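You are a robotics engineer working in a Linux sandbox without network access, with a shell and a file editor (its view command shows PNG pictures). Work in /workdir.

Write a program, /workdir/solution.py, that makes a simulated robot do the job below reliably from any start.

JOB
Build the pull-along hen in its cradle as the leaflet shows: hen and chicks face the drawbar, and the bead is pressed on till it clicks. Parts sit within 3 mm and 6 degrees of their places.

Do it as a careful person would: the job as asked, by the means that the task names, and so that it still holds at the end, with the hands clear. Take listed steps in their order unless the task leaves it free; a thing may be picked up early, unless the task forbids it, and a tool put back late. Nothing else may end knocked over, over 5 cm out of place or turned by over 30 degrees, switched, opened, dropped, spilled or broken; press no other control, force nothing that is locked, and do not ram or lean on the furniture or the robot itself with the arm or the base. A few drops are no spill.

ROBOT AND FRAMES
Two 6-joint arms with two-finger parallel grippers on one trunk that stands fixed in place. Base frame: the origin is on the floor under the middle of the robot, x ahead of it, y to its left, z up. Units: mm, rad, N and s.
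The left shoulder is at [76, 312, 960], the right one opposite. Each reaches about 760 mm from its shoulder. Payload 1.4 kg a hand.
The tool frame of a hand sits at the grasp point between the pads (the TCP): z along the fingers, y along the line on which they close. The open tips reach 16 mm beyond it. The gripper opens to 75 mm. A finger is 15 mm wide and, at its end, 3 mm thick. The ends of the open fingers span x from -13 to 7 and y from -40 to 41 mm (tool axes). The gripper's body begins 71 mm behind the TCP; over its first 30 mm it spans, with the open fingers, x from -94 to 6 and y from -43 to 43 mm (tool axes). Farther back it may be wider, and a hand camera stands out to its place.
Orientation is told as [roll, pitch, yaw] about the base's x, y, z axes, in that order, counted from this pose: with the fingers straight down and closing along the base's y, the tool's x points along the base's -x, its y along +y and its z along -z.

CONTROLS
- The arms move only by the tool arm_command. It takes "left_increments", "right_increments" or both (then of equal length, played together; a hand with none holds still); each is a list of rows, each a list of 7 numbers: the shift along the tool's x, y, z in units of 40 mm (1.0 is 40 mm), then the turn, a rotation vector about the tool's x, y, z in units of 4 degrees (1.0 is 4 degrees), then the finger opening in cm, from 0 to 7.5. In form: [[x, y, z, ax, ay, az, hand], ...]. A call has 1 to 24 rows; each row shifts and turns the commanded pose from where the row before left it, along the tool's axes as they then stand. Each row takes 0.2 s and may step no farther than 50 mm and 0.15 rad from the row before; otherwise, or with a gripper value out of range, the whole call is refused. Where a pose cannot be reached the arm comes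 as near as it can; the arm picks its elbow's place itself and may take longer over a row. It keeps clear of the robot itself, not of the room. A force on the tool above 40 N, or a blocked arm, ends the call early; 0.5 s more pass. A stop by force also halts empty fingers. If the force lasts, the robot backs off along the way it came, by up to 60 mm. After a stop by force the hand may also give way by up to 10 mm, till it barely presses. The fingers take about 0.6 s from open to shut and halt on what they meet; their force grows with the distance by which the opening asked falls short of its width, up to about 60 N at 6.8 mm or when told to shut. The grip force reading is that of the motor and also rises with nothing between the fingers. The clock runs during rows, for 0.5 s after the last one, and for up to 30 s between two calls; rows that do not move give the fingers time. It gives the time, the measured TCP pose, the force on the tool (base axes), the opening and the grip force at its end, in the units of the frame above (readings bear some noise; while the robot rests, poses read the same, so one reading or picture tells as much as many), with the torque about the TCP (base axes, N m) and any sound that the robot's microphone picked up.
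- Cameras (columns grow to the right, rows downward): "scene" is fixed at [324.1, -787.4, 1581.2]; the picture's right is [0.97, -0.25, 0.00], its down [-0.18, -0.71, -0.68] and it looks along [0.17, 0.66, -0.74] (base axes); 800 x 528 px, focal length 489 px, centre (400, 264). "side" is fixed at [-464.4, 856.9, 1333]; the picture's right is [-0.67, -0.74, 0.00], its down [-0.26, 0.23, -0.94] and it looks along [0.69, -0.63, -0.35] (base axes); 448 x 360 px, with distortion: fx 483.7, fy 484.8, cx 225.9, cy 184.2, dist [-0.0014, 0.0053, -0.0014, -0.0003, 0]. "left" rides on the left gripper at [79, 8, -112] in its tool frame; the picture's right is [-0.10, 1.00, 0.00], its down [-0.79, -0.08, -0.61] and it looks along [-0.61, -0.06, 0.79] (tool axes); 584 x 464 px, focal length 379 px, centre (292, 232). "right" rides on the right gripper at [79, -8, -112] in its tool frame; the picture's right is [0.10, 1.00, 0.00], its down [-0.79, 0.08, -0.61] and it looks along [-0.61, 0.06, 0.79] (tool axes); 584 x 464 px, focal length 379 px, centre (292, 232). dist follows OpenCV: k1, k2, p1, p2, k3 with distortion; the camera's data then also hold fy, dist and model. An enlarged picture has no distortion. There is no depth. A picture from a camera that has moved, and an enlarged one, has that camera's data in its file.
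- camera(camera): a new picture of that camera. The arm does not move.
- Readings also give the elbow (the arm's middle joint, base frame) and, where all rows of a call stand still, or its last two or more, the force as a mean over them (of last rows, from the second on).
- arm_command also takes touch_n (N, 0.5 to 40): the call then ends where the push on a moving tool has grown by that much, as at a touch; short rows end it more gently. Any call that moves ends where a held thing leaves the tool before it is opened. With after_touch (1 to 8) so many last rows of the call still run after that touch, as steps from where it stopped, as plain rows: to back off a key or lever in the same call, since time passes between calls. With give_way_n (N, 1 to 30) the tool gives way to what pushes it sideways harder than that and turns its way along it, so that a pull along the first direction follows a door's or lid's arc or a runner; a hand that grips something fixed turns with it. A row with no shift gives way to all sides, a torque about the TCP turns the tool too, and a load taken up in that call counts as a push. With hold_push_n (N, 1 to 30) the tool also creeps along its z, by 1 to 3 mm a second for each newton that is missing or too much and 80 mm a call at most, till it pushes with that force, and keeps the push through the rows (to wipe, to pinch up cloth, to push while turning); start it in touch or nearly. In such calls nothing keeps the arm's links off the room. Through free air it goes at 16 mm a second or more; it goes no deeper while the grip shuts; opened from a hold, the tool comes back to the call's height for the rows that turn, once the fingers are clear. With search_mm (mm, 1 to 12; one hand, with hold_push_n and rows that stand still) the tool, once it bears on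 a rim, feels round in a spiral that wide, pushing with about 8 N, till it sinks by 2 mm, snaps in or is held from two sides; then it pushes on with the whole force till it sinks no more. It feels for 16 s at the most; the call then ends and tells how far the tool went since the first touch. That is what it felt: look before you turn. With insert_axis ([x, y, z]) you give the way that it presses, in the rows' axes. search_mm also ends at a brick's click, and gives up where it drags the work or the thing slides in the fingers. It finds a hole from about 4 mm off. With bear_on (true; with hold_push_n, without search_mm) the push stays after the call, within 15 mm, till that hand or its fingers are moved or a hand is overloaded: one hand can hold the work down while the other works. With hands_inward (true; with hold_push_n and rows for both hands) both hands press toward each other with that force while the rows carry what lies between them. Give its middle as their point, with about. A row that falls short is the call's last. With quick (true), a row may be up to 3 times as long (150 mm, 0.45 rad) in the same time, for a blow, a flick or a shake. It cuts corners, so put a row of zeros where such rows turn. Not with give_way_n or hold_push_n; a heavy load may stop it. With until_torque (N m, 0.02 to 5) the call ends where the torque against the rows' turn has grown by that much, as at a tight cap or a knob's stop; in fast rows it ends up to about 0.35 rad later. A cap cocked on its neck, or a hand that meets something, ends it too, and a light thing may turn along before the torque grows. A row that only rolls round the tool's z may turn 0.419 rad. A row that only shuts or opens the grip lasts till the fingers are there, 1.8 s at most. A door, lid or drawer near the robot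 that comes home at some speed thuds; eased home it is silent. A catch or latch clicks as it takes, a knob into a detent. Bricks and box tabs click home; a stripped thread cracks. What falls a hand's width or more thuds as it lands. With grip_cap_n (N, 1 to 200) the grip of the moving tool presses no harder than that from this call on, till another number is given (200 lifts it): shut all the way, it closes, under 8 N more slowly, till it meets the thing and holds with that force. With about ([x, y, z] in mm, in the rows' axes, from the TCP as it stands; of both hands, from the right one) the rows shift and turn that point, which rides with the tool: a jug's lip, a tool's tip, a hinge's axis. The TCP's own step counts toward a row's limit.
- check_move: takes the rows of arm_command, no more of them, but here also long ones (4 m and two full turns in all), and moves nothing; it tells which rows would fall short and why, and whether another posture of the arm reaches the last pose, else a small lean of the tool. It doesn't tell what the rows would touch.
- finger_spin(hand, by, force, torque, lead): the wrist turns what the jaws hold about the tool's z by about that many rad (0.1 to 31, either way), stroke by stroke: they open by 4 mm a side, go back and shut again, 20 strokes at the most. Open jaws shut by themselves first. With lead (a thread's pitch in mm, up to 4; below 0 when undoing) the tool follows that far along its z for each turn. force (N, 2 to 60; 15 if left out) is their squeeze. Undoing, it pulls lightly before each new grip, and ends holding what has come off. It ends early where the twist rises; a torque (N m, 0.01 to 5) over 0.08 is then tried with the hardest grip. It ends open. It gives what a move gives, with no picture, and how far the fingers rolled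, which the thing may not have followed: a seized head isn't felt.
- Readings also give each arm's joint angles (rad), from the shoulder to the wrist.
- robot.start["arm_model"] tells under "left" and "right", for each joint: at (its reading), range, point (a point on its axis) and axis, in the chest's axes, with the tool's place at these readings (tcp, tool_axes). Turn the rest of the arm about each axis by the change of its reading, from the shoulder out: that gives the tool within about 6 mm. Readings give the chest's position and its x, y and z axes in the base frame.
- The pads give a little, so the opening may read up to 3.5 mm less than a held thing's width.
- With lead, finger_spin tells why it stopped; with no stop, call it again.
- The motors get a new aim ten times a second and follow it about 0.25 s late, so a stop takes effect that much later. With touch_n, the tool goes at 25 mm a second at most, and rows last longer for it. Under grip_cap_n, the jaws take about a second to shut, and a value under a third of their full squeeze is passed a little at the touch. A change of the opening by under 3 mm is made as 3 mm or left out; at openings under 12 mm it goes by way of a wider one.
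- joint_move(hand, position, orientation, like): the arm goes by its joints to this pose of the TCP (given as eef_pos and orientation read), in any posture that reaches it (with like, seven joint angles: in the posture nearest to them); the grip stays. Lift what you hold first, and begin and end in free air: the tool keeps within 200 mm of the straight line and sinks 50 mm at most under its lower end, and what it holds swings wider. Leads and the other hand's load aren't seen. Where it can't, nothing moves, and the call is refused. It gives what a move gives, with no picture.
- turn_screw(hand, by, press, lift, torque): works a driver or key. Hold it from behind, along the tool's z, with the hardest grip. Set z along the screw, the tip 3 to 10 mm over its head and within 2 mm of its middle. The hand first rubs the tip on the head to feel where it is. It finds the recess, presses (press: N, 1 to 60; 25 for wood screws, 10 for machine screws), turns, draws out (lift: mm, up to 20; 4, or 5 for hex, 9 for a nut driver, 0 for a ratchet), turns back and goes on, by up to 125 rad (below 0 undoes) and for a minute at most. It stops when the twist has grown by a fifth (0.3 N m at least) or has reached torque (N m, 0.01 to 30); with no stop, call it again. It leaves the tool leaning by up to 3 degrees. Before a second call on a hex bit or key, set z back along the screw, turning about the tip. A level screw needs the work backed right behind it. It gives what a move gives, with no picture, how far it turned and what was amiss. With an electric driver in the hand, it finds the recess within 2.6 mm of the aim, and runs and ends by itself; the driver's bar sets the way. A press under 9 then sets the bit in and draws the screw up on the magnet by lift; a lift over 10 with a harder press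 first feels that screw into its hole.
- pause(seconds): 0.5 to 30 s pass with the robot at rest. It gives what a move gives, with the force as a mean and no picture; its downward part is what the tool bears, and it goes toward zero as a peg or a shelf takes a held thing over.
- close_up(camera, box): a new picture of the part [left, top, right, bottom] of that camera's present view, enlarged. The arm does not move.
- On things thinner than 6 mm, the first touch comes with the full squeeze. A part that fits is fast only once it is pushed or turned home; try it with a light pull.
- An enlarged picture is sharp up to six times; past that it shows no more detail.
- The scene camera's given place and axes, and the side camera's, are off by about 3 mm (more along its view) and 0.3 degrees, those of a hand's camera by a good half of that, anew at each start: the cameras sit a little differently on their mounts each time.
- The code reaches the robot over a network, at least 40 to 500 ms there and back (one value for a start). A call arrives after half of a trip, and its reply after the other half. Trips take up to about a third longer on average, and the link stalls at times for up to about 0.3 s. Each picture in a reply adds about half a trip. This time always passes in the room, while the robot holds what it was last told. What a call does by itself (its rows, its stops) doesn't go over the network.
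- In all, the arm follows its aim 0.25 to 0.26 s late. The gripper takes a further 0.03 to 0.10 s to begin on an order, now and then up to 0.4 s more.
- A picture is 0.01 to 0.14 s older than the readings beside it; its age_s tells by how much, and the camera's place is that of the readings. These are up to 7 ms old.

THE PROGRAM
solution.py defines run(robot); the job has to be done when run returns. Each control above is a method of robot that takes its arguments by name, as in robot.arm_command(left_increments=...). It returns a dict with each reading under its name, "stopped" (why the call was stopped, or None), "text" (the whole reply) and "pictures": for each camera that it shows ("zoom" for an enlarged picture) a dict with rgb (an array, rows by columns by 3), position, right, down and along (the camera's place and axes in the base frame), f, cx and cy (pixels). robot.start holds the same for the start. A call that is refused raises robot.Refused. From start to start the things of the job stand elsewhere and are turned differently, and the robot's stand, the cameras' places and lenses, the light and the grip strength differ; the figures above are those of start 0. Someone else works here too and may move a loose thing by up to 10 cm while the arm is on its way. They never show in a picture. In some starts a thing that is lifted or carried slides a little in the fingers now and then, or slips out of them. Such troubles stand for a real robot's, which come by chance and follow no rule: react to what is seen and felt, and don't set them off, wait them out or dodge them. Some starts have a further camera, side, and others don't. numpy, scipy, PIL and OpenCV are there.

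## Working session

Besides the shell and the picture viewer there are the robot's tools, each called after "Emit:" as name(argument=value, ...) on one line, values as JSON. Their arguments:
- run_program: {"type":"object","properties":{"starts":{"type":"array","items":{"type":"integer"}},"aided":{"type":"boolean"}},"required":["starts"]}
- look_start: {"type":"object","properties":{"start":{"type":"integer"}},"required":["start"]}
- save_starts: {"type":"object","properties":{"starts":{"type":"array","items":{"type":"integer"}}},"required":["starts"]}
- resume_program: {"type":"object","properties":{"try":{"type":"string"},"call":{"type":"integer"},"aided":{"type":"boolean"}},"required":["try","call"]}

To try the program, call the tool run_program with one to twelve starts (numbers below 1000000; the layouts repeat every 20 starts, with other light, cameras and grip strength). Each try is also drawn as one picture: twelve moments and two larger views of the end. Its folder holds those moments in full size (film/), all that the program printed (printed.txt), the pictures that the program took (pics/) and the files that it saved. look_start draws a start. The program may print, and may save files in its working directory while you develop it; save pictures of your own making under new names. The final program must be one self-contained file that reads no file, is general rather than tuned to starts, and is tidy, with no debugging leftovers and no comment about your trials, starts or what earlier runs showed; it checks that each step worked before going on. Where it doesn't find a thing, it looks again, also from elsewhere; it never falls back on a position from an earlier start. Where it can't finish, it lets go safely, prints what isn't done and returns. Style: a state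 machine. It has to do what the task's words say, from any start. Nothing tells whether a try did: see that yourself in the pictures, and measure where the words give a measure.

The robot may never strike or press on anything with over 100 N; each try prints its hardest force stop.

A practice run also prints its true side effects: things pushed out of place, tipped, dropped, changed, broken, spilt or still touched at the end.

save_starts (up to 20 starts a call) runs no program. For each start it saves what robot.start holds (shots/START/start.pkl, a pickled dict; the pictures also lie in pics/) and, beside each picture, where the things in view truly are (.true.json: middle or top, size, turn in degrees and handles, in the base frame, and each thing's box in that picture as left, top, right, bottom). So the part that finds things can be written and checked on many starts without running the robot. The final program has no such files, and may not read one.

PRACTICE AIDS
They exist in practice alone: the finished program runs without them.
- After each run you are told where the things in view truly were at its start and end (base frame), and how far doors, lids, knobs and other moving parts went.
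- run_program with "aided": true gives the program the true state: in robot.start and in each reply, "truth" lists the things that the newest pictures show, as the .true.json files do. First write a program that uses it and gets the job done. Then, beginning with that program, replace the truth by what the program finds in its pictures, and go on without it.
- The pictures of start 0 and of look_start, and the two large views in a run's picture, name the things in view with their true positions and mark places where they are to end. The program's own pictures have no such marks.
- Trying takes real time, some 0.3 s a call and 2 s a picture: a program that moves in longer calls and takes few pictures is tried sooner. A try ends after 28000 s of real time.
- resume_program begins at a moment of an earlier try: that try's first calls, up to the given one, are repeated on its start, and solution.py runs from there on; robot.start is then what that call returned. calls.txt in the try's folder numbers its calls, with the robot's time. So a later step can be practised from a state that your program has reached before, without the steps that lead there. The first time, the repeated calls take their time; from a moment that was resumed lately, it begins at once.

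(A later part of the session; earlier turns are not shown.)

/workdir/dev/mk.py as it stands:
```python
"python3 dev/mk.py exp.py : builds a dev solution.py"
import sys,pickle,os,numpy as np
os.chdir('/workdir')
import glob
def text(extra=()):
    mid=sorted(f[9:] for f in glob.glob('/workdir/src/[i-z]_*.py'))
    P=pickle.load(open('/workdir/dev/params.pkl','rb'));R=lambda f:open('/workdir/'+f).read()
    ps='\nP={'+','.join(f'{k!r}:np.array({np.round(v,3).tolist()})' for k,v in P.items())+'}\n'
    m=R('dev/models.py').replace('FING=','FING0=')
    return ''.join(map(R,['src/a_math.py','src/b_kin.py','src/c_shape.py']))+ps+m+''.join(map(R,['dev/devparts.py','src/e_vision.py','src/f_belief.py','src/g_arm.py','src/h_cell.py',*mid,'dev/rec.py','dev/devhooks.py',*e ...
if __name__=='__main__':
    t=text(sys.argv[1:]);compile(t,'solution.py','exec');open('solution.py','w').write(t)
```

```bash
cd /workdir && cat src/i_plan.py src/j_route.py
```

```text
# ---------------------------------------------------------------- keeping clear

TIP = 16.0
CAMERA_AT = np.array([79.0, 0.0, -112.0])


def finger_at(z):
    """The finger's span along the tool's x, and its inner and outer face, at some z."""
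    return [np.interp(-z, -FINGER[:, 0], column) for column in FINGER[:, 1:].T]


def fill_hand():
    """Balls that fill a shut hand: middle, radius, and the way each goes as the hand opens."""
    balls, z = [], TIP - 1.3
    while z > -62:
        back, front, inner, outer = finger_at(z)
        r = (outer - inner) / 2
        for x in np.linspace(back + r, front - 0.8 * r, int((front - back) / (1.3 * r)) + 1):
            balls += [(x, side * (inner + r), z, 1.05 * r, side) for side in (1, -1)]
        z -= 1.2 * r
    balls += [(x, y, -80, 11, 0) for x in np.linspace(-85, -4, 6) for y in np.linspace(-34, 34, 5)]
    balls += [(x, y, -90, 16, 0) for x in (-80, -44, -9) for y in (-29, 0, 29)]
    balls += [(-44, 0, z, 42, 0) for z in (-125, -160, -195)]
    balls += [(80, y, -112, 17, 0) for y in (-8, 8)] + [(x, 0, -112, 12, 0) for x in (15, 35, 55)]
    return np.array(balls)


HAND = fill_hand()


def hand_balls(tools, gaps):
    """The hand's balls (x, y, z, radius) for some tool poses and openings."""
    local = HAND[:, :3] + np.multiply.outer(np.asarray(gaps) / 2, np.outer(HAND[:, 4], Y))
    middles = local @ np.swapaxes(tools[..., :3, :3], -1, -2) + tools[..., None, :3, 3]
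    return np.concatenate([middles, np.broadcast_to(HAND[:, 3:4], middles.shape[:-1] + (1,))], -1)


def limb_balls(arm, q):
    joints = arm.chain.joints(q)[0]
    return np.vstack([np.c_[np.linspace(joints[k], joints[k + 1], count), np.full(count, radius)]
                      for k, count, radius in ((1, 7, 48), (2, 8, 40), (3, 3, 44))])


def arm_balls(arm, tool, gap):
    return np.vstack([hand_balls(tool, gap), limb_balls(arm, arm.chain.solve(tool)[0])])


def between_balls(these, those):
    """The least distance between two sets of balls; the first may be a stack of sets."""
    far = np.linalg.norm(these[..., None, :3] - those[:, :3], axis=-1)
    return (far - these[..., None, 3] - those[:, 3]).min((-1, -2))


class Obstacles:
    """Some bodies, each a (shape, pose) pair, above a floor."""

    def __init__(self, bodies, floor=TABLE):
        self.floor = floor
        self.fine, self.coarse = (
            cKDTree(np.concatenate([place(pose, getattr(shape, grain)) for shape, pose in bodies]),
                    balanced_tree=False, compact_nodes=False) for grain in ("cloud", "sparse"))

    def clearance(self, balls, most=6.0):
        """The least room around each set of balls."""
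        room = np.minimum(balls[..., 2] - balls[..., 3] - self.floor, most)
        radii = balls.reshape(-1, *balls.shape[-2:])[0, :, 3]
        for tree, low, high in ((self.fine, 0, 4), (self.fine, 4, 8), (self.coarse, 8, 20),
                                (self.coarse, 20, 99)):
            chosen = (radii > low) & (radii <= high)
            if chosen.any():
                far = tree.query(balls[..., chosen, :3], eps=0.05,
                                 distance_upper_bound=radii[chosen].max() + most)[0]
                room[..., chosen] = np.minimum(room[..., chosen], far - radii[chosen])
        return room.min(-1)


# ---------------------------------------------------------------- choosing grips

def slanted(degrees):
    """A direction in the plane of an upright part, from its front round to its top."""
    return turn(X, degrees) @ Y


# For each kind: a point between the pads, the line on which they close, and a cost.
PINCHES = {
    "wheel": [((0, 0, 0), Y, 0), ((3, 0, 2), Y, 0.5), ((3, 0, 6), Y, 1.2), ((0, 0, 21), X, 1.5)],
    "pin": [((0, 0, 27), Y, 0), ((0, 0, 30), Y, 0.5)],
    "bar": [((0, y, z), X, 0.02 * abs(y - 19) + 0.4 * (z - 6)) for y in (6, 19, 32) for z in (6, 7.5, 9)],
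    "bead": [((0, 0, 12.5), Y, 0)],
    "hen": [((0, y, z), X, 0) for y, z in ((40, 106), (-20, 66), (18, 72), (44, 60), (-46, 62))]
           + [((x, 5, 46.5), Y, 2) for x in (-19, 19)] + [((0, 45, 105.3), Y, 5)],
    "wing": [((0, y, z), X, 0) for y, z in ((4, 10), (17, 9), (-18, 7), (2, -11), (20, -5), (-14, -5))]
            + [((x, y, z), slanted(a), cost + 0.2 * abs(x)) for x in (-2.5, 0, 2.5) for y, z, a, cost in (
                (-0.6, 8, -9, 1.5), (7.5, -1, 79.5, 1), (6, 1, 105, 1))],
    "teal": [((0, -2, 44), X, 0), ((0, -1, 26), X, 0.3), ((0, -1, 10), X, 0.5), ((0, -2, 39.4), Y, 1)],
    "orange": [((0, -12, 44), X, 0), ((0, -4, 26), X, 0.3), ((0, -1, 10), X, 0.5),
               ((0, -9.5, 37.4), slanted(21), 1)],
    "blue": [((0, -19, 32), X, 0), ((0, -7, 19), X, 0.3), ((0, -2, 6), X, 0.5),
             ((0, -12, 26), slanted(50), 1), ((0, -8, 20), slanted(33), 1.5)],
    "comb": [((0, 0.4, 13), X, 0), ((0, 0.4, 9.5), Y, 1.5)],
    "chick": [((0, 7.5, 36), X, 0), ((0, 0, 15), X, 0), ((0, 0, 15.5), Y, 2), ((0, 1, 30), slanted(10), 3)],
}
ROUND = ("wheel", "pin", "bead")
GRIP_DEPTHS = ((5.0, 0.6), (10.0, 0.0))


class Grips:
    """Some ways to hold a part: tool frames in its own frame, their widths and their costs."""

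    def __init__(self, frames, widths, costs, origins=None):
        self.frames, self.widths, self.costs = np.array(frames), np.array(widths), np.array(costs)
        self.origins = origins


def pad_contacts(points):
    """Where closing fingers meet points given in the tool's axes, and how far from opposite.

    None where a finger would only catch them with its edge or its root.
    """
    x, y, z = points[points[:, 2] < TIP + 0.7].T
    back, front, inner, _ = finger_at(z)
    within = np.minimum(TIP - z, np.minimum(x - back, front - x))
    faces, patches = [], []
    for side in (1, -1):
        height = np.where(within > -0.7, side * y - inner, -np.inf)
        faces.append(side * height.max())
        patches.append(np.c_[x, z][(height > height.max() - 0.6) & (within > 1.5) & (z > TIP - 32)])
    if len(patches[0]) and len(patches[1]):
        return faces, np.arctan2(cKDTree(patches[0]).query(patches[1])[0].min(), faces[0] - faces[1]) / DEGREE
    return None


@lru_cache(None)
def grips_for(kind):
    """Every approach to every pinch with which the pads get a fair hold."""
    shape, found = SHAPES[kind], []
    for point, closing, cost in PINCHES[kind]:
        start = unit(np.cross(closing, Y if abs(closing[0]) > 0.5 else X))
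        for angle, side, (depth, extra) in itertools.product(range(0, 360, 3), (1, -1), GRIP_DEPTHS):
            axes = tool_axes(turn(closing, angle) @ start, side * closing)
            tool = frame(point, axes) @ frame([-0.7 * np.mean(finger_at(TIP - depth)[:2]), 0, depth - TIP])
            x, _, z = place(inv(tool), shape.sparse).T
            if np.any((z < -60) & (x > -100) & ((x < 12) | (z < -90))):
                continue
            contacts = pad_contacts(place(inv(tool), shape.cloud))
            if contacts and contacts[1] < 27:
                (high, low), skew = contacts
                found.append((tool @ frame([0, (high + low) / 2, 0]), high - low,
                              cost + extra + max(skew - 5, 0) / 7))
    return Grips(*zip(*found))


@lru_cache(None)
def likenesses(kind):
    """The turns that leave a part looking the same."""
    if kind == "wheel":
        return np.array([frame(R=turn(X, a) @ turn(Z, b)) for a in range(0, 360, 12) for b in (0, 180)])
    if kind in ROUND:
        return np.array([frame(R=turn(Z, a)) for a in range(0, 360, 12)])
    if kind == "bar":
        return np.array([frame(), frame([0, 0, 8.9], turn(Y, 180))])
    return np.eye(4)[None]


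def nearest_likeness(kind, pose):
    turns = likenesses(kind)
    return turns[(turns[:, :3, :3] * pose[:3, :3]).sum((1, 2)).argmax()]


BACK_OFF, HOVER = 30.0, 5.0
TAKING_PLAY, LEAVING_PLAY = 10.0, 7.0
LEAST_ROOM = 4.0


def strain(arm, tools, ways=(0, 0, 0)):
    """What it costs an arm to work at some tool poses; endless where it cannot."""
    q, room = arm.reach(tools)
    for other in (tools @ frame(-BACK_OFF * Z), shifted(tools, ways)):
        room = np.minimum(room, arm.reach(other)[1] + 5)
    cost = 0.35 * (q[:, 4] - np.pi / 2) ** 2 + 0.1 * q[:, 5] ** 2 + 0.8 * (1 + tools[:, 2, 2])
    return np.where(room > LEAST_ROOM, cost + 4 * np.exp((LEAST_ROOM - np.maximum(room, 0)) / 8), np.inf)


def least_room(checks, least):
    """The least clearance over some checks, each (obstacles, tool poses, openings)."""
    room = np.full(len(checks[0][1]), 6.0)
    for obstacles, tools, gaps in checks:
        left = room > least
        if left.any():
            room[left] = np.minimum(room[left], obstacles.clearance(hand_balls(tools[left], gaps[left])))
    return room


class Stop:
    """What it costs one arm to take or leave a part somewhere, by grip and by the part's pose.

    ways are the shifts that free the part from those poses.
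    Clearance is only worked out when asked for.
    """

    def __init__(self, arm, grips, poses, costs, ways, play, obstacles, least):
        self.grips, self.poses, self.play = grips, poses, play
        self.ways = np.broadcast_to(ways, (len(poses), 3))
        self.obstacles, self.least = obstacles, least
        self.cost = np.full((len(grips.frames), len(poses)), np.inf)
        self.checked = np.zeros(self.cost.shape, bool)
        for k, pose in enumerate(poses):
            tools = pose @ grips.frames
            sane = (tools[:, 2, 2] < 0.25) & (tools[:, 2] @ [*CAMERA_AT, 1] > TABLE + 18)
            sane[sane] = arm.reach(tools[sane])[1] > LEAST_ROOM
            if sane.any():
                self.cost[sane, k] = strain(arm, tools[sane], self.ways[k])
        self.cost += costs

    def check(self, grips, poses):
        fresh = ~self.checked[grips, poses] & np.isfinite(self.cost[grips, poses])
        grips, poses = grips[fresh], poses[fresh]
        self.checked[grips, poses] = True
        tools, shut = self.poses[poses] @ self.grips.frames[grips], self.grips.widths[grips] - 1.5
        wide = shut + 1.5 + self.play
        room = least_room([(self.obstacles, at, gaps) for at, gaps in (
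            (tools, wide), (tools, shut), (tools @ frame(-0.4 * BACK_OFF * Z), wide),
            (tools @ frame(-BACK_OFF * Z), wide), (shifted(tools, self.ways[poses] / 2), shut),
            (shifted(tools, self.ways[poses]), shut))], self.least)
        self.cost[grips, poses] += np.where(room > self.least, 6 * np.exp(-room / 1.6), np.inf)

    def workable(self, rounds=10):
        """The grips that work here, with their costs."""
        every = np.arange(len(self.cost))
        for _ in range(rounds):
            self.check(every, (self.cost + ~self.checked * 0.5).argmin(1))
        cost = np.where(self.checked, self.cost, np.inf)
        good = np.isfinite(cost.min(1))
        return Grips(self.grips.frames[good], self.grips.widths[good], (self.grips.costs + cost.min(1))[good],
                     cost.argmin(1)[good])


def best_grip(grips, stops, limit=np.inf):
    """The cheapest grip for some stops: its cost, its number, and the pose chosen at each stop."""
    for effort in itertools.count():
        hoped = [stop.cost + ~stop.checked * 0.02 * effort for stop in stops]
        total = grips.costs + sum(cost.min(1) for cost in hoped)
        order = np.argsort(total)[:60]
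        order = order[total[order] < limit]
        if not len(order):
            return np.inf, None, None
        chosen = np.array([cost[order].argmin(1) for cost in hoped])
        if all(stop.checked[order[0], pose] for stop, pose in zip(stops, chosen[:, 0])):
            return total[order[0]], order[0], chosen[:, 0]
        left = np.ones(len(order), bool)
        for stop, poses in zip(stops[::-1], chosen[::-1]):
            stop.check(order[left], poses[left])
            left &= np.isfinite(stop.cost[order, poses])


# ---------------------------------------------------------------- the kit

class Seat:
    """A place for a part on its host. The part leaves it along out, after depth mm."""

    def __init__(self, name, kind, host, at, out, depth, shorts=(0,)):
        self.name, self.kind, self.host, self.local = name, kind, host, frame(at)
        self.local_out, self.depth, self.shorts = out, depth, shorts
        self.part = None

    @property
    def pose(self):
        return self.host.pose @ self.local

    @property
    def out(self):
        return self.host.pose[:3, :3] @ self.local_out

    def way_from(self, poses):
        """The shift that takes a part from some pose in this seat to just outside it."""
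        short = (poses[..., :3, 3] - self.pose[:3, 3]) @ self.out
        return np.multiply.outer(np.maximum(self.depth - short, 0) + HOVER, self.out)

    def variants(self, leaning):
        """Poses in which a part may be let go here, and their costs."""
        leans = [(np.eye(3), 0.0)]
        if leaning:
            leans += [(turn(side * axis, 2.5), 2.5) for axis in np.eye(3) for side in (1, -1)]
        found = [(shifted(self.pose @ frame(R=lean), self.out * short) @ likeness, 1.2 * np.sqrt(short) + cost)
                 for short in self.shorts for lean, cost in leans for likeness in likenesses(self.kind)]
        return map(np.array, zip(*found))

    def error(self, pose):
        """How a part at some pose lies against this seat, as a step along the seat's axes."""
        relative = inv(self.pose) @ pose
        step = offset(np.eye(4), relative @ inv(nearest_likeness(self.kind, relative)))
        if self.kind in ROUND:
            step[3:] -= self.local_out * (step[3:] @ self.local_out)
        return step


def way_out(seat, pose):
    return 20 * Z if seat is None else seat.way_from(pose)


def leaflet(chassis, hen):
    """The seats in the leaflet's order."""
    corners = [("rear right", 1, -108), ("rear left", -1, -108), ("front right", 1, 108), ("front left", -1, 108)]
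    return [
        *(Seat(name + " wheel", "wheel", chassis, (42.5 * side, y, -10.9), side * X, 42.5, (0, 1.5, 6, 14))
          for name, side, y in corners),
        *(Seat(name + " linchpin", "pin", chassis, (63.5 * side, y, -22.1), Z, 19.2, (0, 3, 6))
          for name, side, y in corners),
        Seat("drawbar", "bar", chassis, (0, 154.8, 0), Z, 20),
        Seat("bead", "bead", chassis, (0, 154.8, 8.9), Z, 11),
        Seat("hen", "hen", chassis, (0, 65.9, 0), Z, 16),
        *(Seat(name + " wing", "wing", hen, (15.9 * side, 5, 46.2), side * X, 14.1, (0, 3, 6))
          for name, side in (("right", 1), ("left", -1))),
        *(Seat(kind + " feather", kind, hen, (0, y, 78.3), Z, 14)
          for kind, y in (("blue", -38.8), ("orange", -20.8), ("teal", -3.4))),
        Seat("comb", "comb", hen, (0, 38, 122.3), Z, 11),
        *(Seat(name + " chick", "chick", chassis, (0, y, 0), Z, 15.6)
          for name, y in (("first", -50), ("second", -99), ("third", -148))),
    ]


# For each tray: the kind of each part, its place, and how deep it stands in the tray.
TRAY_LAYOUT = {
    "tray1": [("wheel", (x, y, 32.5), 12.5) for x in (0, 70) for y in (0, -94)]
             + [("pin", (-75, y, 6), 11) for y in (25, -23, -71, -119)],
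    "tray2": [("hen", (0.8, -6.3, 21.9), 16), ("teal", (-74.1, 77.5, 21.9), 14),
              ("orange", (-74.1, 9.5, 21.9), 14), ("blue", (-74.2, -57.4, 21.9), 14),
              ("comb", (-149.1, 69.2, 21.9), 11)]
             + [("wing", (-149.1, y, 25.4), 15) for y in (3.4, -72.5)]
             + [("chick", (-219.1, y, 21.9), 15.6) for y in (64.6, -3.3, -71.3)],
}


# ---------------------------------------------------------------- choosing routes

RELAY_COST, HANDOVER_COST, FAIR_COST = 6.0, 5.0, 13.0


@lru_cache(None)
def hand_as_obstacle(gap):
    return Obstacles(hand_bodies(np.eye(4), gap), floor=-np.inf)


def room_between_hands(relative, giver_widths, taker_widths):
    """Clearance while one hand comes in and the other leaves; relative is the taker seen from the giver."""
    room = np.zeros(len(relative))
    for width in np.unique(np.round(giver_widths)):
        chosen = np.round(giver_widths) == width
        tools, shut = relative[chosen], taker_widths[chosen] - 1.5
        holding, leaving = hand_as_obstacle(width - 1.5), hand_as_obstacle(width + LEAVING_PLAY)
        room[chosen] = least_room(
            [(holding, tools, shut)]
            + [(holding, tools @ frame(-back * Z), shut + 1.5 + TAKING_PLAY) for back in (0, 12, BACK_OFF)]
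            + [(leaving, frame(back * Z) @ tools, shut) for back in (0, 12, BACK_OFF)], 1.5)
    return room


def handovers(giver, holds, taker, wanted, kind, obstacles, most):
    """Grips among the wanted ones to which a part can be passed from one of the holds.

    Their origins are the number of the hold and the giver's tool pose for it.
    """
    random, count = np.random.default_rng(0), 60000
    found = []
    if len(holds.costs) and len(wanted.costs):
        tools = np.tile(np.eye(4), (count // 4, 1, 1))
        tools[:, :3, :3] = Rotation.random(len(tools), random_state=0).as_matrix()
        tools[:, :3, 3] = random.uniform([400, -140, 840], [480, 100, 930], (len(tools), 3))
        effort = strain(giver, tools) + (tools[:, 2, 3] - 840) / 90
        easy = np.nonzero((effort < 3) & (tools[:, 2, 2] < 0.3))[0]
        at = random.choice(easy, count)
        odds = [np.exp(-(g.costs - g.costs.min()) / 2) for g in (holds, wanted)]
        hold, want = (random.choice(len(p), count, p=p / p.sum()) for p in odds)
        frames = random.choice(likenesses(kind), count) @ wanted.frames[want]
        relative = np.linalg.inv(holds.frames)[hold] @ frames
        cost = holds.costs[hold] + wanted.costs[want] + effort[at] + strain(taker, tools[at] @ relative)
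        order = np.argsort(cost)[:np.isfinite(cost).sum()][:3000]
        room = room_between_hands(relative[order], holds.widths[hold[order]], wanted.widths[want[order]])
        cost[order] += np.where(room > 1.5, 8 * np.exp(-room / 2.5), np.inf)
        for k in sorted(order[room > 1.5], key=cost.__getitem__)[:6 * most + 60]:
            balls = [arm_balls(giver, tools[at[k]], holds.widths[hold[k]] + LEAVING_PLAY),
                     arm_balls(taker, tools[at[k]] @ relative[k], wanted.widths[want[k]] + TAKING_PLAY)]
            if (min(obstacles.clearance(b, 20) for b in balls) > 15
                    and between_balls(*(b[b[:, 3] > 20] for b in balls)) > 15):
                found.append((frames[k], wanted.widths[want[k]], cost[k] + HANDOVER_COST, (hold[k], tools[at[k]])))
            if len(found) == most:
                break
    return Grips(*zip(*found)) if found else Grips([], [], [])


class Move:
    """The next thing to do with a part, and the cost of the whole route that it begins.

    The arm takes the part with this grip: where it lies, or from the other hand, which first goes to
    the meeting pose. With no grip, the arm holds the part and leaves it at this pose in the seat.
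    """

    def __init__(self, cost=np.inf, arm=None, grip=None, width=None, meeting=None, seat=None, pose=None):
        self.cost, self.arm, self.grip, self.width = cost, arm, grip, width
        self.meeting, self.seat, self.pose = meeting, seat, pose


class Routes:
    """Works out how a part can get to a seat, with things as they stand."""

    def __init__(self, cell, part, least):
        self.cell, self.part, self.least = cell, part, least
        self.grips = grips_for(part.kind)
        carried = cell.riding_on(part)
        self.obstacles = Obstacles([(t.shape, t.pose) for t in cell.things if t.known and t not in carried])
        self.stops = {}
        self.holder = part.parent if isinstance(part.parent, Arm) else None
        if self.holder:
            self.hold = Grips([inv(part.local)], [self.holder.gap + 1.5], [0.0])

    def taking(self, arm, seat):
        """With no seat, the part is taken where it is."""
        if (arm, seat) not in self.stops:
            pose, home = (seat.pose, seat) if seat else (self.part.pose, self.part.seat)
            self.stops[arm, seat] = Stop(arm, self.grips, pose @ likenesses(self.part.kind), 0,
                                         way_out(home, pose), TAKING_PLAY, self.obstacles, self.least)
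        return self.stops[arm, seat]

    def leaving(self, arm, seat, grips):
        if (arm, seat, grips) not in self.stops:
            poses, costs = seat.variants(leaning=grips is not self.grips)
            self.stops[arm, seat, grips] = Stop(arm, grips, poses, costs, seat.way_from(poses), LEAVING_PLAY,
                                                self.obstacles, self.least)
        return self.stops[arm, seat, grips]

    def carried(self, source, seat, limit):
        """The best way for one arm to take the part and leave it in a seat."""
        best = Move(limit)
        for arm in self.cell.arms.values():
            if self.holder is arm and source is None:
                stop = self.leaving(arm, seat, self.hold)
                cost, _, poses = best_grip(self.hold, [stop], limit)
                if np.isfinite(cost):
                    best = Move(cost, arm, seat=seat, pose=inv(seat.pose) @ stop.poses[poses[0]])
            elif (source or not self.holder) and np.isfinite(self.taking(arm, source).cost).any():
                stops = [self.taking(arm, source), self.leaving(arm, seat, self.grips)]
                cost, grip, poses = best_grip(self.grips, stops, best.cost)
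                if cost < best.cost:
                    best = Move(cost, arm, likenesses(self.part.kind)[poses[0]] @ self.grips.frames[grip],
                                self.grips.widths[grip])
        return best if best.arm else Move()

    def relayed(self, relay, seat, limit):
        """The same by way of another seat."""
        onward = self.carried(relay, seat, limit - RELAY_COST)
        move = self.carried(None, relay, limit - RELAY_COST - onward.cost) if onward.arm else onward
        move.cost += onward.cost + RELAY_COST
        return move

    def passed(self, giver, seat, twice):
        """The same from hand to hand, once or there and back."""
        kind, taker = self.part.kind, giver.other
        holds = self.hold if self.holder else self.taking(giver, None).workable()
        if not len(holds.costs):
            return Move()
        finish = self.leaving(giver if twice else taker, seat, self.grips).workable()
        if twice:
            first = handovers(giver, holds, taker, self.grips, kind, self.obstacles, 80)
            last = handovers(taker, first, giver, finish, kind, self.obstacles, 1)
        else:
            first = last = handovers(giver, holds, taker, finish, kind, self.obstacles, 1)
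        if not len(last.costs):
            return Move()
        k = last.origins[0][0] if twice else 0
        hold, meeting = first.origins[k]
        if self.holder:
            return Move(last.costs[0], taker, first.frames[k], first.widths[k], meeting)
        return Move(last.costs[0], giver, likenesses(kind)[holds.origins[hold]] @ holds.frames[hold],
                    holds.widths[hold])

    def first_move(self, seat, relays, limit=np.inf):
        """Longer routes are only looked into while no short one comes at a fair cost."""
        givers = [self.holder] if self.holder else self.cell.arms.values()
        best = self.carried(None, seat, limit)
        for relay in relays:
            if best.cost > FAIR_COST:
                best = min(best, self.relayed(relay, seat, min(best.cost, limit)), key=cost_of)
        for twice in (False, True):
            if min(best.cost, limit) > FAIR_COST + (1 + twice) * HANDOVER_COST:
                best = min([best] + [self.passed(giver, seat, twice) for giver in givers], key=cost_of)
        return best


def cost_of(move):
    return move.cost
```

```bash
cd /workdir && cat src/k_travel.py src/m_job.py
```

```text
# ---------------------------------------------------------------- travelling

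TRAVEL_ROOM, AMPLE_ROOM = 14.0, 30.0
JOINT_LEVERS = np.array([480.0, 480.0, 350.0, 230.0, 180.0, 100.0])
TRUNK_FRONT, TRUNK_TOP = 200.0, 960.0


class Space:
    """The room that an arm, with its load, has among the things and beside the other arm."""

    def __init__(self, cell, arm):
        self.arm, other = arm, arm.other
        load = cell.riding_on(arm)[1:]
        self.load = np.concatenate([place(t.local, t.shape.sparse) for t in load] + [np.zeros((0, 3))])
        self.obstacles = Obstacles([(t.shape, t.pose) for t in cell.things if t.known and t not in load]
                                   + hand_bodies(other.pose, other.gap))
        self.limbs = limb_balls(other, other.q) + [0, 0, 0, 15]

    def room(self, postures):
        """The tool's pose and the least clearance in each posture."""
        tools = np.array([self.arm.pose_at(q) for q in postures])
        hand = np.concatenate([hand_balls(tools, np.full(len(tools), self.arm.gap)),
                               [np.c_[place(T, self.load), np.ones(len(self.load))] for T in tools]], 1)
        balls = np.concatenate([hand, [limb_balls(self.arm, q) for q in postures]], 1)
        trunk = np.maximum(hand[..., 0] - TRUNK_FRONT, hand[..., 2] - TRUNK_TOP) - hand[..., 3]
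        return tools, np.min([self.obstacles.clearance(balls, AMPLE_ROOM), between_balls(balls, self.limbs),
                              trunk.min(1)], 0)


def strides(tools, others):
    """Roughly how far a hand goes between tool poses."""
    turned = np.linalg.norm(tools[..., :3, :3] - others[..., :3, :3], axis=(-1, -2))
    return np.linalg.norm(tools[..., :3, 3] - others[..., :3, 3], axis=-1) + 60 * turned


def detours(arm, q):
    """Postures that lead away from things."""
    tool = arm.pose_at(q)
    inward = unit((arm.chain.foot - tool[:3, 3]) * [1, 1, 0])
    poses = [shifted(tool @ frame(-back * Z), up * Z + near * inward)
             for back, up, near in ((0, 40, 0), (0, 80, 0), (0, 140, 0), (45, 0, 0), (90, 0, 0), (40, 50, 0),
                                    (50, 110, 0), (0, 50, 40), (0, 100, 80), (0, 15, 70))]
    postures, room = arm.reach(np.array(poses))
    return [*postures[room > 2], *(q - [0, lift, 0, 0, 0, 0] for lift in (0.15, 0.35))]


def find_way(space, start, goal):
    """Postures that lead from one to the other with room to spare, and the room at each."""
    ends, end_room = space.room([start, goal])

    def spare(postures):
        tools, room = space.room(postures)
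        needed = np.minimum(TRAVEL_ROOM, (end_room + 0.12 * strides(tools[:, None], ends) - 0.6).min(1))
        return room, room >= needed

    random = np.random.default_rng(0)
    scattered = (start + (goal - start) * random.random((40, 1)) + random.normal(0, 0.25, (40, 6))
                 - [0, 0.3, 0, 0, 0, 0]).clip(JOINT_RANGE[:, 0] + 0.1, JOINT_RANGE[:, 1] - 0.1)
    vias = np.array([*detours(space.arm, start), *detours(space.arm, goal), *scattered])
    nodes = np.vstack([start, goal, vias[spare(vias)[1] & (vias[:, 2] > ELBOW_ZERO + 0.1)]])
    cost, legs = cdist(nodes * JOINT_LEVERS, nodes * JOINT_LEVERS) + 30, {}
    while True:
        total, before = dijkstra(cost, indices=0, return_predecessors=True)
        if np.isinf(total[1]):
            return None
        route = [1]
        while route[0]:
            route.insert(0, before[route[0]])
        steps = list(zip(route, route[1:]))
        for a, b in (step for step in steps if step not in legs):
            postures = np.linspace(nodes[a], nodes[b], int(cost[a, b] / 16) + 2)[1:]
            room, enough = spare(postures)
            if not enough.all():
                cost[a, b] = cost[b, a] = np.inf
                break
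            legs[a, b] = postures, room
        else:
            return [np.concatenate(part) for part in zip(*(legs[step] for step in steps))]


def follow(arm, postures, room, short):
    """Drives along a way, the slower the less room there is, and stops short of its end."""
    tools = np.array([arm.read] + [arm.chain.tool(q) for q in postures])
    rows = np.cumsum(strides(tools[1:], tools[:-1]) / np.clip(1.5 * room, 10, 45)).astype(int)
    far = np.nonzero(strides(tools[1:], tools[-1]) >= short)[0]
    if len(far):
        kept = np.append(np.nonzero(np.diff(rows[:far[-1] + 1]))[0], far[-1])
        arm.drive(tools[kept + 1], pace=48)


def park(cell, arm):
    way = find_way(Space(cell, arm), arm.q, arm.home)
    if way is None:
        raise Setback(f"the {arm.side} arm has no way back")
    follow(arm, *way, 0)


def travel(cell, arm, goal, short=0.0):
    """Takes an arm to a tool pose. An idle arm that is in the way goes home first."""
    posture, room = arm.solve(goal)
    if room < -1:
        raise Setback(f"the {arm.side} arm cannot reach")
    other = arm.other
    idle = len(cell.riding_on(other)) == 1 and np.abs(other.q - other.home).max() > 0.1
    crowded = idle and between_balls(arm_balls(arm, goal, arm.gap), arm_balls(other, other.pose, other.gap)) < 50
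    way = None if crowded else find_way(Space(cell, arm), arm.q, posture)
    if way is None and idle:
        park(cell, other)
        way = find_way(Space(cell, arm), arm.q, posture)
    if way is None:
        raise Setback(f"the {arm.side} arm has no clear way")
    follow(arm, *way, short)


# ---------------------------------------------------------------- choosing viewpoints

def looking(eye, target):
    return frame(eye, tool_axes(target - eye, -Z + 1e-3 * X))


def in_sight(cell, eye, target, things, unseen):
    """How well some things near a point show from an eye, 0 to 1."""
    lens = dict(rgb=np.zeros((64, 64, 3)), f=32 * np.linalg.norm(target - eye) / (0.7 * WINDOW), cx=32, cy=32)
    view = View(lens, looking(eye, target))
    owners, bodies = cell.bodies()
    everything = Drawing(view, bodies, [i for i, owner in enumerate(owners) if owner is not unseen])
    merit = 1.0
    for thing in things:
        group = [owners.index(t) for t in cell.riding_on(thing)]
        shown = np.isin(everything.owners[everything.face], group).sum()
        merit *= shown / max(np.count_nonzero(Drawing(view, bodies, group).face), 1)
    return merit


def crossing(rays, across):
    """How far rays are from running along any of some directions, 0 to 1."""
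    return np.prod([np.linalg.norm(np.cross(rays, unit(a)), axis=-1) for a in across], 0) * np.ones(len(rays))


def viewpoint(cell, arm, target, things, across, distances=(200, 400)):
    """A tool pose from which an arm's camera sees things near a point well, and how well."""
    random, count = np.random.default_rng(0), 6000
    mount = cell.cameras[arm.side].local
    aside = np.c_[random.uniform(-20, -8, count), random.uniform(-10, 10, count), np.zeros(count)] * DEGREE
    turns = Rotation.random(count, random_state=0)
    eyes = np.tile(np.eye(4), (count, 1, 1))
    eyes[:, :3, :3] = (turns * Rotation.from_rotvec(aside)).as_matrix()
    eyes[:, :3, 3] = target - turns.apply(Z) * random.uniform(*distances, (count, 1))
    tools = eyes @ inv(mount)
    effort = strain(arm, tools) + np.linalg.norm((arm.reach(tools)[0] - arm.q) * JOINT_LEVERS, axis=1) / 900
    far = np.linalg.norm(eyes[:, :3, 3] - target, axis=1)
    rays = unit(eyes[:, :3, 3] - target)
    hoped = crossing(rays, across) * np.exp(-effort / 12) * (distances[0] / far) ** 0.4 * (rays[:, 2] > 0.12)
    space, best = Space(cell, arm), (None, 0.0)
    for _ in range(60):
        k = hoped.argmax()
        if hoped[k] <= best[1]:
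            break
        if space.room([arm.reach(tools[k])[0]])[1][0] > 25:
            merit = hoped[k] * in_sight(cell, eyes[k, :3, 3], target, things, arm)
            best = max(best, (tools[k], merit), key=lambda pair: pair[1])
            hoped[rays @ rays[k] > np.cos(12 * DEGREE)] = 0
        hoped[k] = 0
    return best


# ---------------------------------------------------------------- the job

GRIP_FORCE, PAD_GIVE = 40.0, 1.7
ENTRY = 5.0
MOST_SETBACKS = 4
IN_HAND, JOSTLED = spread(0.6, 1.5), spread(0.3, 0.3)


class State(Enum):
    SURVEY = auto()
    CHOOSE = auto()
    FETCH = auto()
    ROUTE = auto()
    MEET = auto()
    FIT = auto()
    CHECK = auto()
    SQUEEZE = auto()
    RECOVER = auto()
    PARK = auto()
    DONE = auto()


class Fitting:
    """Guides the part in a hand into a seat, watched by that hand's camera and a second one."""

    def __init__(self, cell, part, move):
        self.cell, self.part, self.arm, self.seat = cell, part, move.arm, move.seat
        likeness = nearest_likeness(part.kind, move.pose)
        part.put(self.arm, part.local @ inv(likeness), IN_HAND)
        final, out = move.pose @ inv(likeness), self.seat.local_out
        self.stop, self.lean = final[:3, 3] @ out, final[:3, :3]
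        self.tip = out * (part.shape.points @ out).min()
        self.aside = np.zeros(3)

    def aim(self, short):
        """The tool's pose with the part so many mm short of home."""
        at = frame(short * self.seat.local_out + self.aside, self.lean)
        return self.seat.pose @ at @ inv(self.part.local)

    @property
    def mouth(self):
        return place(self.seat.pose, self.tip + self.seat.depth * self.seat.local_out)

    @property
    def short(self):
        return self.seat.error(self.part.pose)[:3] @ self.seat.local_out

    def post_observer(self):
        own = self.cell.cameras[self.arm.side].pose[:3, 3] - self.mouth
        across = [own, self.seat.out + 0.5 * unit(own)]
        goal, merit = viewpoint(self.cell, self.arm.other, self.mouth, [self.part, self.seat.host], across)
        print("  observer", merit)
        if goal is not None:
            self.arm.other.spread_to(WIDE_OPEN)
            travel(self.cell, self.arm.other, goal)

    def watch(self):
        self.part.loosen(IN_HAND / 2)
        nodes = lineage(self.seat.host) + [self.part]
        seen = [self.cell.look(self.arm.side, nodes), self.cell.look(self.arm.other.side, nodes, self.mouth)]
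        print("  error", six(self.seat.error(self.part.pose)))
        if not any(view[-1] for view in seen):
            raise Setback("the part is not seen")

    def line_up(self):
        hover = self.seat.depth + HOVER
        for _ in range(3):
            self.arm.settle(self.aim(hover), place(self.part.local, self.tip), within=1.0, tries=3)
            planned = self.aim(hover)
            self.watch()
            if np.linalg.norm(place(planned, self.part.local[:3, 3]) - place(self.aim(hover), self.part.local[:3, 3])) < 1.5:
                return

    def enter(self):
        """Tells whether the part has gone in by the first few mm."""
        arm, depth, tip = self.arm, self.seat.depth, place(self.part.local, self.tip)
        arm.go(self.aim(depth + 3), pace=4)
        for _ in range(6):
            arm.go(self.aim(depth + 1.5), pace=4)
            miss = arm.miss(self.aim(depth + 1.5), tip)
            print("  miss", miss)
            if np.linalg.norm(np.cross(miss, self.seat.out)) < 0.5:
                break
        arm.go(self.aim(depth - ENTRY), pace=2, pressing=True)
        print("  entered, miss", arm.miss(self.aim(depth - ENTRY), tip))
        lineage(self.seat.host)[0].loosen(JOSTLED)
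        self.watch()
        return self.short < depth - ENTRY / 2

    def push_home(self):
        arm, depth = self.arm, self.seat.depth
        for short in np.linspace(depth - ENTRY, self.stop - 1, int(depth / 9) + 2)[1:]:
            arm.go(self.aim(short), pace=3, pressing=True)
            lag = arm.miss(self.aim(short), self.part.local[:3, 3])
            print("  in", short, "miss", lag)
            if lag @ self.seat.out > 5:
                break
        for _ in range(3):
            lineage(self.seat.host)[0].loosen(JOSTLED)
            self.watch()
            if self.short < self.stop + 1:
                return True
            arm.drive([shifted(arm.aim, -2.5 * self.seat.out)], pace=2, pressing=True)
        return False

    def withdraw(self):
        self.arm.relax()
        self.arm.go(shifted(self.arm.pose, self.seat.way_from(self.part.pose)), pace=4)

    def let_go(self):
        arm, seat = self.arm, self.seat
        left = 0 if seat.local_out[2] else self.short
        arm.relax()
        arm.spread_to(arm.gap + PAD_GIVE + LEAVING_PLAY)
        self.part.put(seat.host, seat.local @ frame(left * seat.local_out), spread(1, 2))
        self.part.seat, seat.part = seat, self.part
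        arm.go(arm.pose @ frame(-BACK_OFF * Z), pace=6)
        lineage(seat.host)[0].loosen(JOSTLED)


class Job:
    def __init__(self, robot):
        self.cell = Cell(robot)
        self.seats, self.setbacks = [], Counter()
        self.seat = self.part = self.move = self.fitting = None

    def run(self):
        state = State.SURVEY
        while state is not State.DONE:
            try:
                state = getattr(self, state.name.lower())()
            except (Setback, self.cell.robot.Refused) as trouble:
                print(f"{state.name}: {trouble}")
                self.setbacks[self.seat] += 1
                state = State.RECOVER if self.setbacks.total() < 25 else State.DONE

    def best_move(self, parts):
        relays = [s for s in self.seats if s.kind == self.seat.kind and s.part is None and s is not self.seat]
        for least in (0.4, -1.0, -2.5):
            best, chosen = Move(), None
            for part in parts:
                move = Routes(self.cell, part, least).first_move(self.seat, relays, best.cost)
                if move.cost < best.cost:
                    best, chosen = move, part
            if chosen:
                return chosen, best
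        raise Setback(f"no way to bring the {self.seat.name}")

    def choose(self):
        self.seat = next((s for s in self.seats if s.part is None and self.setbacks[s] < MOST_SETBACKS), None)
        if self.seat is None:
            return State.PARK
        done = [s.part for s in self.seats[:self.seats.index(self.seat)]]
        self.part, self.move = self.best_move([t for t in self.cell.things
                                               if t.kind == self.seat.kind and t not in done])
        return State.FETCH

    def fetch(self):
        cell, part, move, arm = self.cell, self.part, self.move, self.move.arm
        giver = part.parent if isinstance(part.parent, Arm) else None

        def grasp(back):
            return part.pose @ move.grip @ frame(-back * Z)

        def sight():
            if giver:
                cell.look(giver.side, [part, arm])
            if cell.look(arm.side, lineage(part))[-1] is False:
                raise Setback(f"the {part.kind} is not where it was")

        arm.spread_to(move.width + TAKING_PLAY)
        travel(cell, arm, grasp(BACK_OFF), short=45)
        sight()
        travel(cell, arm, grasp(BACK_OFF))
        arm.settle(grasp(BACK_OFF - 8), within=1.5, tries=2)
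        sight()
        arm.go(grasp(12), pace=6)
        arm.go(grasp(3), pace=5)
        print("  settled", arm.settle(grasp(0), tries=4))
        way = way_out(part.seat, part.pose)
        before = arm.pose
        arm.shut(GRIP_FORCE)
        print("  gap", arm.gap, "width", move.width, "moved", six(offset(before, arm.pose)))
        if abs(arm.gap + PAD_GIVE - move.width) > 4:
            arm.spread_to(move.width + TAKING_PLAY)
            raise Setback(f"the {part.kind} is not held as planned")
        if not giver:
            lineage(part)[0].loosen(on_table(0.3, 0.2))
        if part.seat:
            part.seat.part, part.seat = None, None
        part.put(arm, inv(move.grip), spread(1, 3))
        if giver:
            giver.spread_to(giver.gap + PAD_GIVE + LEAVING_PLAY)
            giver.go(giver.pose @ frame(-BACK_OFF * Z), pace=6)
        else:
            arm.go(shifted(arm.pose, way), pace=4)
        cell.look(arm.side, [part])
        if giver:
            cell.look(giver.side, [part])
        print("  in hand", six(offset(inv(move.grip), part.local)), arm.gap)
        return State.ROUTE

    def route(self):
        self.move = self.best_move([self.part])[1]
        return State.FIT if self.move.grip is None else State.MEET

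    def meet(self):
        travel(self.cell, self.part.parent, self.move.meeting)
        return State.FETCH

    def fit(self):
        fitting = self.fitting = Fitting(self.cell, self.part, self.move)
        hover = fitting.seat.depth + HOVER
        travel(self.cell, fitting.arm, fitting.aim(hover), short=20)
        fitting.post_observer()
        fitting.watch()
        travel(self.cell, fitting.arm, fitting.aim(hover))
        across = np.eye(3)[fitting.seat.local_out == 0]
        for a, b in ((0, 0), (0, 0), (1, 0), (-1, 0), (0, 1), (0, -1)):
            fitting.aside = 0.9 * np.array([a, b]) @ across
            fitting.line_up()
            if fitting.enter():
                fitting.push_home()
                fitting.let_go()
                return State.CHECK
            fitting.withdraw()
        raise Setback(f"the {self.part.kind} does not go in")

    def check(self):
        self.fitting.watch()
        return State.CHOOSE

    def recover(self):
        for arm in self.cell.arms.values():
            arm.relax()
        if self.part and isinstance(self.part.parent, Arm):
            arm = self.part.parent
            if arm.gap > 2 and self.setbacks[self.seat] < MOST_SETBACKS:
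                return State.ROUTE
            arm.spread_to(arm.gap + 15)
            self.part.put(None, frame([0, 0, 0]), STILL)
            self.setbacks[self.seat] = MOST_SETBACKS
            self.cell.things.remove(self.part)
        return State.CHOOSE

    def park(self):
        for arm in self.cell.arms.values():
            park(self.cell, arm)
        return State.DONE
```

```bash
cd /workdir && cat dev/brief.py dev/show.py dev/lib.py; grep -n -E '^(==|FIT|FETCH|ROUTE|CHOOSE|MEET|CHECK|END|   ->)' runs/011_start2/log.txt | awk -F: '{print $1": "$2$3}' | cut -c1-130 | grep -v -E '== (choose|recover|route|check)' | sed -n '60,200p'
```

```text
"python3 brief.py run [from_line_regex] [n] : one line per state"
import sys,re
L=open(f'/workdir/runs/{sys.argv[1]}/log.txt').read().split('\n');out=[]
def short(s): return re.sub(r'-?\d+\.\d*(e-?\d+)?',lambda m:f'{float(m.group()):.1f}'.replace('-0.0','0').replace('0.0','0') if abs(float(m.group()))<10 else f'{float(m.group()):.0f}',re.sub(r'\s+',' ',s)).replace('[ ','[').replace(' ]',']')
for l in L:
    if l.startswith('=='):
        m=re.match(r'== (\w+) \[(.*)\] call (\d+) pic (\d+)',l)
        if m[1] in('route','choose','meet'): continue
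        out.append(f'\n{m[1].upper()} c{m[3]} p{m[4]}')
    elif l.strip().startswith('#'):
        w=l.split()
        if float(w[8])<.65 and 'wide' in l or float(w[8])<.65 and w[2] in('left','right'): out.append(f'!{w[0]}{w[1][0]}:{w[2]}')
    elif l.strip().startswith('->'): out.append('\n'+short(l).replace('[0 0 0 0 0 0]',''))
    elif l.strip().startswith(('miss','settled')): pass
    elif l.strip().startswith('in ') and 'miss' in l: out.append('in'+short(l).split('miss')[1])
    else: out.append(short(l).replace('error ','E').replace('entered, miss','ent').replace('observer','obs'))
t=' '.join(out)
if sys.argv[2:]: t=t[re.search(sys.argv[2],t).start():]
print(t[:int(sys.argv[3]) if sys.argv[3:] else 6000])
"python3 show.py run out cols scale n[:u0,v0,u1,v1][r] ... ; r = raw"
from lib import *
run,out,cols,s=sys.argv[1],sys.argv[2],int(sys.argv[3]),float(sys.argv[4]);S=shots(run);ims=[]
for a in sys.argv[5:]:
    raw=a.endswith('r');a=a.rstrip('r').split(':');sh=S[int(a[0])];v=view_of(sh)
    im=overlay(v,bodies_of(sh),s,[] if raw else None)
    if a[1:]:
        u0,v0,u1,v1=[int(float(x)*s) for x in a[1].split(',')];im=im[v0:v1,u0:u1].copy()
    cv2.putText(im,f"{a[0]} {sh['cam']}",(4,14),0,.5,(255,255,0),1);ims.append(im)
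tile(ims,cols,out)
"offline: loads the dev program's code (without experiment) and gives access to a run's shots"
import sys,os;sys.path.insert(0,'/workdir/dev')
from util import *
import mk
exec(mk.text())
def shots(run):
    "list of dicts: n, cam, view (View with estimated pose), bodies [(owner, shape name, pose)], arms"
    S=pickle.load(open(f'/workdir/runs/{run}/shots.pkl','rb'));F=[c['file'] for c in calls(run) if c['file']];out={}
    for s in S:
        s['file']=F[s['n']-1];out[s['n']]=s
    return out
def view_of(s): return View(load(s['file']),s['pose'],(1,1,1) if s['balance'] is None else s['balance'])
def bodies_of(s): return [(SHAPES[n],T) for o,n,T in s['bodies'] if n]
682: == fit [front right linchpin] call 494 pic 146 cpu 158
805:    -> front left linchpin left cost 1.8 grip w 13.0 dir [ 0.58 -0.1  -0.81]
806: == fetch [front left linchpin] call 560 pic 172 cpu 166
816:    -> front left linchpin left cost 0.5 put front left linchpin [ 0.  0.  0. -0. -0. 12.]
817: == fit [front left linchpin] call 577 pic 175 cpu 167
958:    -> drawbar left cost 7.6 grip w 25.2 dir [-0.01 -0.59 -0.81]
959: == fetch [drawbar] call 678 pic 209 cpu 179
967:    -> drawbar left cost 3.5 put drawbar [0. 0. 0. 0. 0. 0.]
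968: == fit [drawbar] call 693 pic 212 cpu 180
1029:    -> bead left cost 1.9 grip w 23.0 dir [ 0.53 -0.11 -0.84]
1030: == fetch [bead] call 728 pic 226 cpu 185
1034: FETCH the bead is not where it was
1037:    -> bead left cost 2.0 grip w 23.0 dir [ 0.53 -0.12 -0.84]
1038: == fetch [bead] call 734 pic 228 cpu 186
1049:    -> bead left cost 0.8 put bead [  0.   0.   0.   0.   0. -12.]
1050: == fit [bead] call 750 pic 231 cpu 186
1061: FIT the part is not seen
1064:    -> bead left cost 0.8 put bead [0. 0. 0. 0. 0. 0.]
1065: == fit [bead] call 757 pic 233 cpu 188
1075: FIT the part is not seen
1078:    -> bead left cost 0.8 put bead [0. 0. 0. 0. 0. 0.]
1079: == fit [bead] call 761 pic 235 cpu 189
1090: FIT the part is not seen
1094:    -> hen right cost 3.4 grip w 33.0 dir [ 0.71 -0.05 -0.71]
1095: == fetch [hen] call 769 pic 237 cpu 193
1106:    -> hen right cost 0.4 put hen [0. 0. 0. 0. 0. 0.]
1107: == fit [hen] call 784 pic 240 cpu 194
1180:    -> right wing right cost 28.2 grip w 10.0 dir [ 0.    0.05 -1.  ]
1181: == fetch [right wing] call 849 pic 260 cpu 213
1191:    -> right wing left cost 25.9 grip w 10.0 dir [-0.04 -0.93 -0.37] MEET
1192: == meet [right wing] call 862 pic 263 cpu 216
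1193: == fetch [right wing] call 863 pic 263 cpu 216
1208:    -> right wing right cost 18.8 grip w 35.6 dir [-0.84  0.5  -0.19] MEET
1209: == meet [right wing] call 881 pic 269 cpu 219
1210: == fetch [right wing] call 883 pic 269 cpu 220
1223: FETCH the wing is not held as planned
1226:    -> right wing right cost 17.8 grip w 35.6 dir [ 0.09  0.85 -0.52] MEET
1227: == meet [right wing] call 900 pic 273 cpu 223
1228: MEET the right arm has no way back
1231:    -> right wing right cost 17.8 grip w 35.6 dir [ 0.09  0.85 -0.52] MEET
1232: == meet [right wing] call 900 pic 273 cpu 226
1233: MEET the right arm has no way back
1236:    -> right wing right cost 17.8 grip w 35.6 dir [ 0.09  0.85 -0.52] MEET
1237: == meet [right wing] call 900 pic 273 cpu 230
1238: MEET the right arm has no way back
1241:    -> left wing right cost 14.1 grip w 10.0 dir [-0.01 -0.16 -0.99]
1242: == fetch [left wing] call 901 pic 273 cpu 233
1251:    -> left wing left cost 12.7 grip w 59.4 dir [ 1.   -0.07 -0.04] MEET
1252: == meet [left wing] call 917 pic 276 cpu 235
1253: == fetch [left wing] call 920 pic 276 cpu 236
1257: FETCH the wing is not where it was
1260:    -> left wing left cost 12.7 grip w 59.4 dir [ 0.95  0.   -0.3 ] MEET
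1261: == meet [left wing] call 925 pic 278 cpu 238
1262: MEET the left arm has no way back
1265:    -> left wing left cost 12.7 grip w 59.4 dir [ 0.95  0.   -0.3 ] MEET
1266: == meet [left wing] call 925 pic 278 cpu 242
1267: MEET the left arm has no way back
1270:    -> left wing left cost 12.7 grip w 59.4 dir [ 0.95  0.   -0.3 ] MEET
1271: == meet [left wing] call 925 pic 278 cpu 245
1272: MEET the left arm has no way back
1275:    -> blue feather right cost 3.9 grip w 21.1 dir [ 0.7   0.53 -0.48]
1276: == fetch [blue feather] call 926 pic 278 cpu 247
1289:    -> blue feather right cost 0.6 put blue feather [0. 0. 0. 0. 0. 0.]
1290: == fit [blue feather] call 944 pic 281 cpu 248
1414: FIT the blue does not go in
1417:    -> blue feather right cost 0.5 put blue feather [0. 0. 0. 0. 0. 0.]
1418: == fit [blue feather] call 1034 pic 309 cpu 256
1551: FIT the blue does not go in
1552: END rear right wheel [29.69 -0.   -0.25  0.    0.22  1.2 ]
1553: END rear left wheel [ 0.08 -0.09 -0.37  0.    0.06 -0.1 ]
1554: END front right wheel None
1555: END front left wheel [-1.11  0.08 -0.78  0.    0.03  0.28]
1556: END rear right linchpin None
1557: END rear left linchpin [0. 0. 0. 0. 0. 0.]
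1558: END front right linchpin [-0.1   0.64 11.21 -4.75 -4.71  0.  ]
1559: END front left linchpin [ 2.3  -0.48 10.69 -0.11  5.51  0.  ]
1560: END drawbar [ 0.21  0.01  0.95  0.45 -0.92  0.34]
1561: END bead None
1562: END hen [-0.27  0.37  0.2   0.03  1.25 -0.29]
1563: END right wing None
1564: END left wing None
1565: END blue feather None
1566: END orange feather None
1567: END teal feather None
1568: END comb None
1569: END first chick None
1570: END second chick None
1571: END third chick None
```

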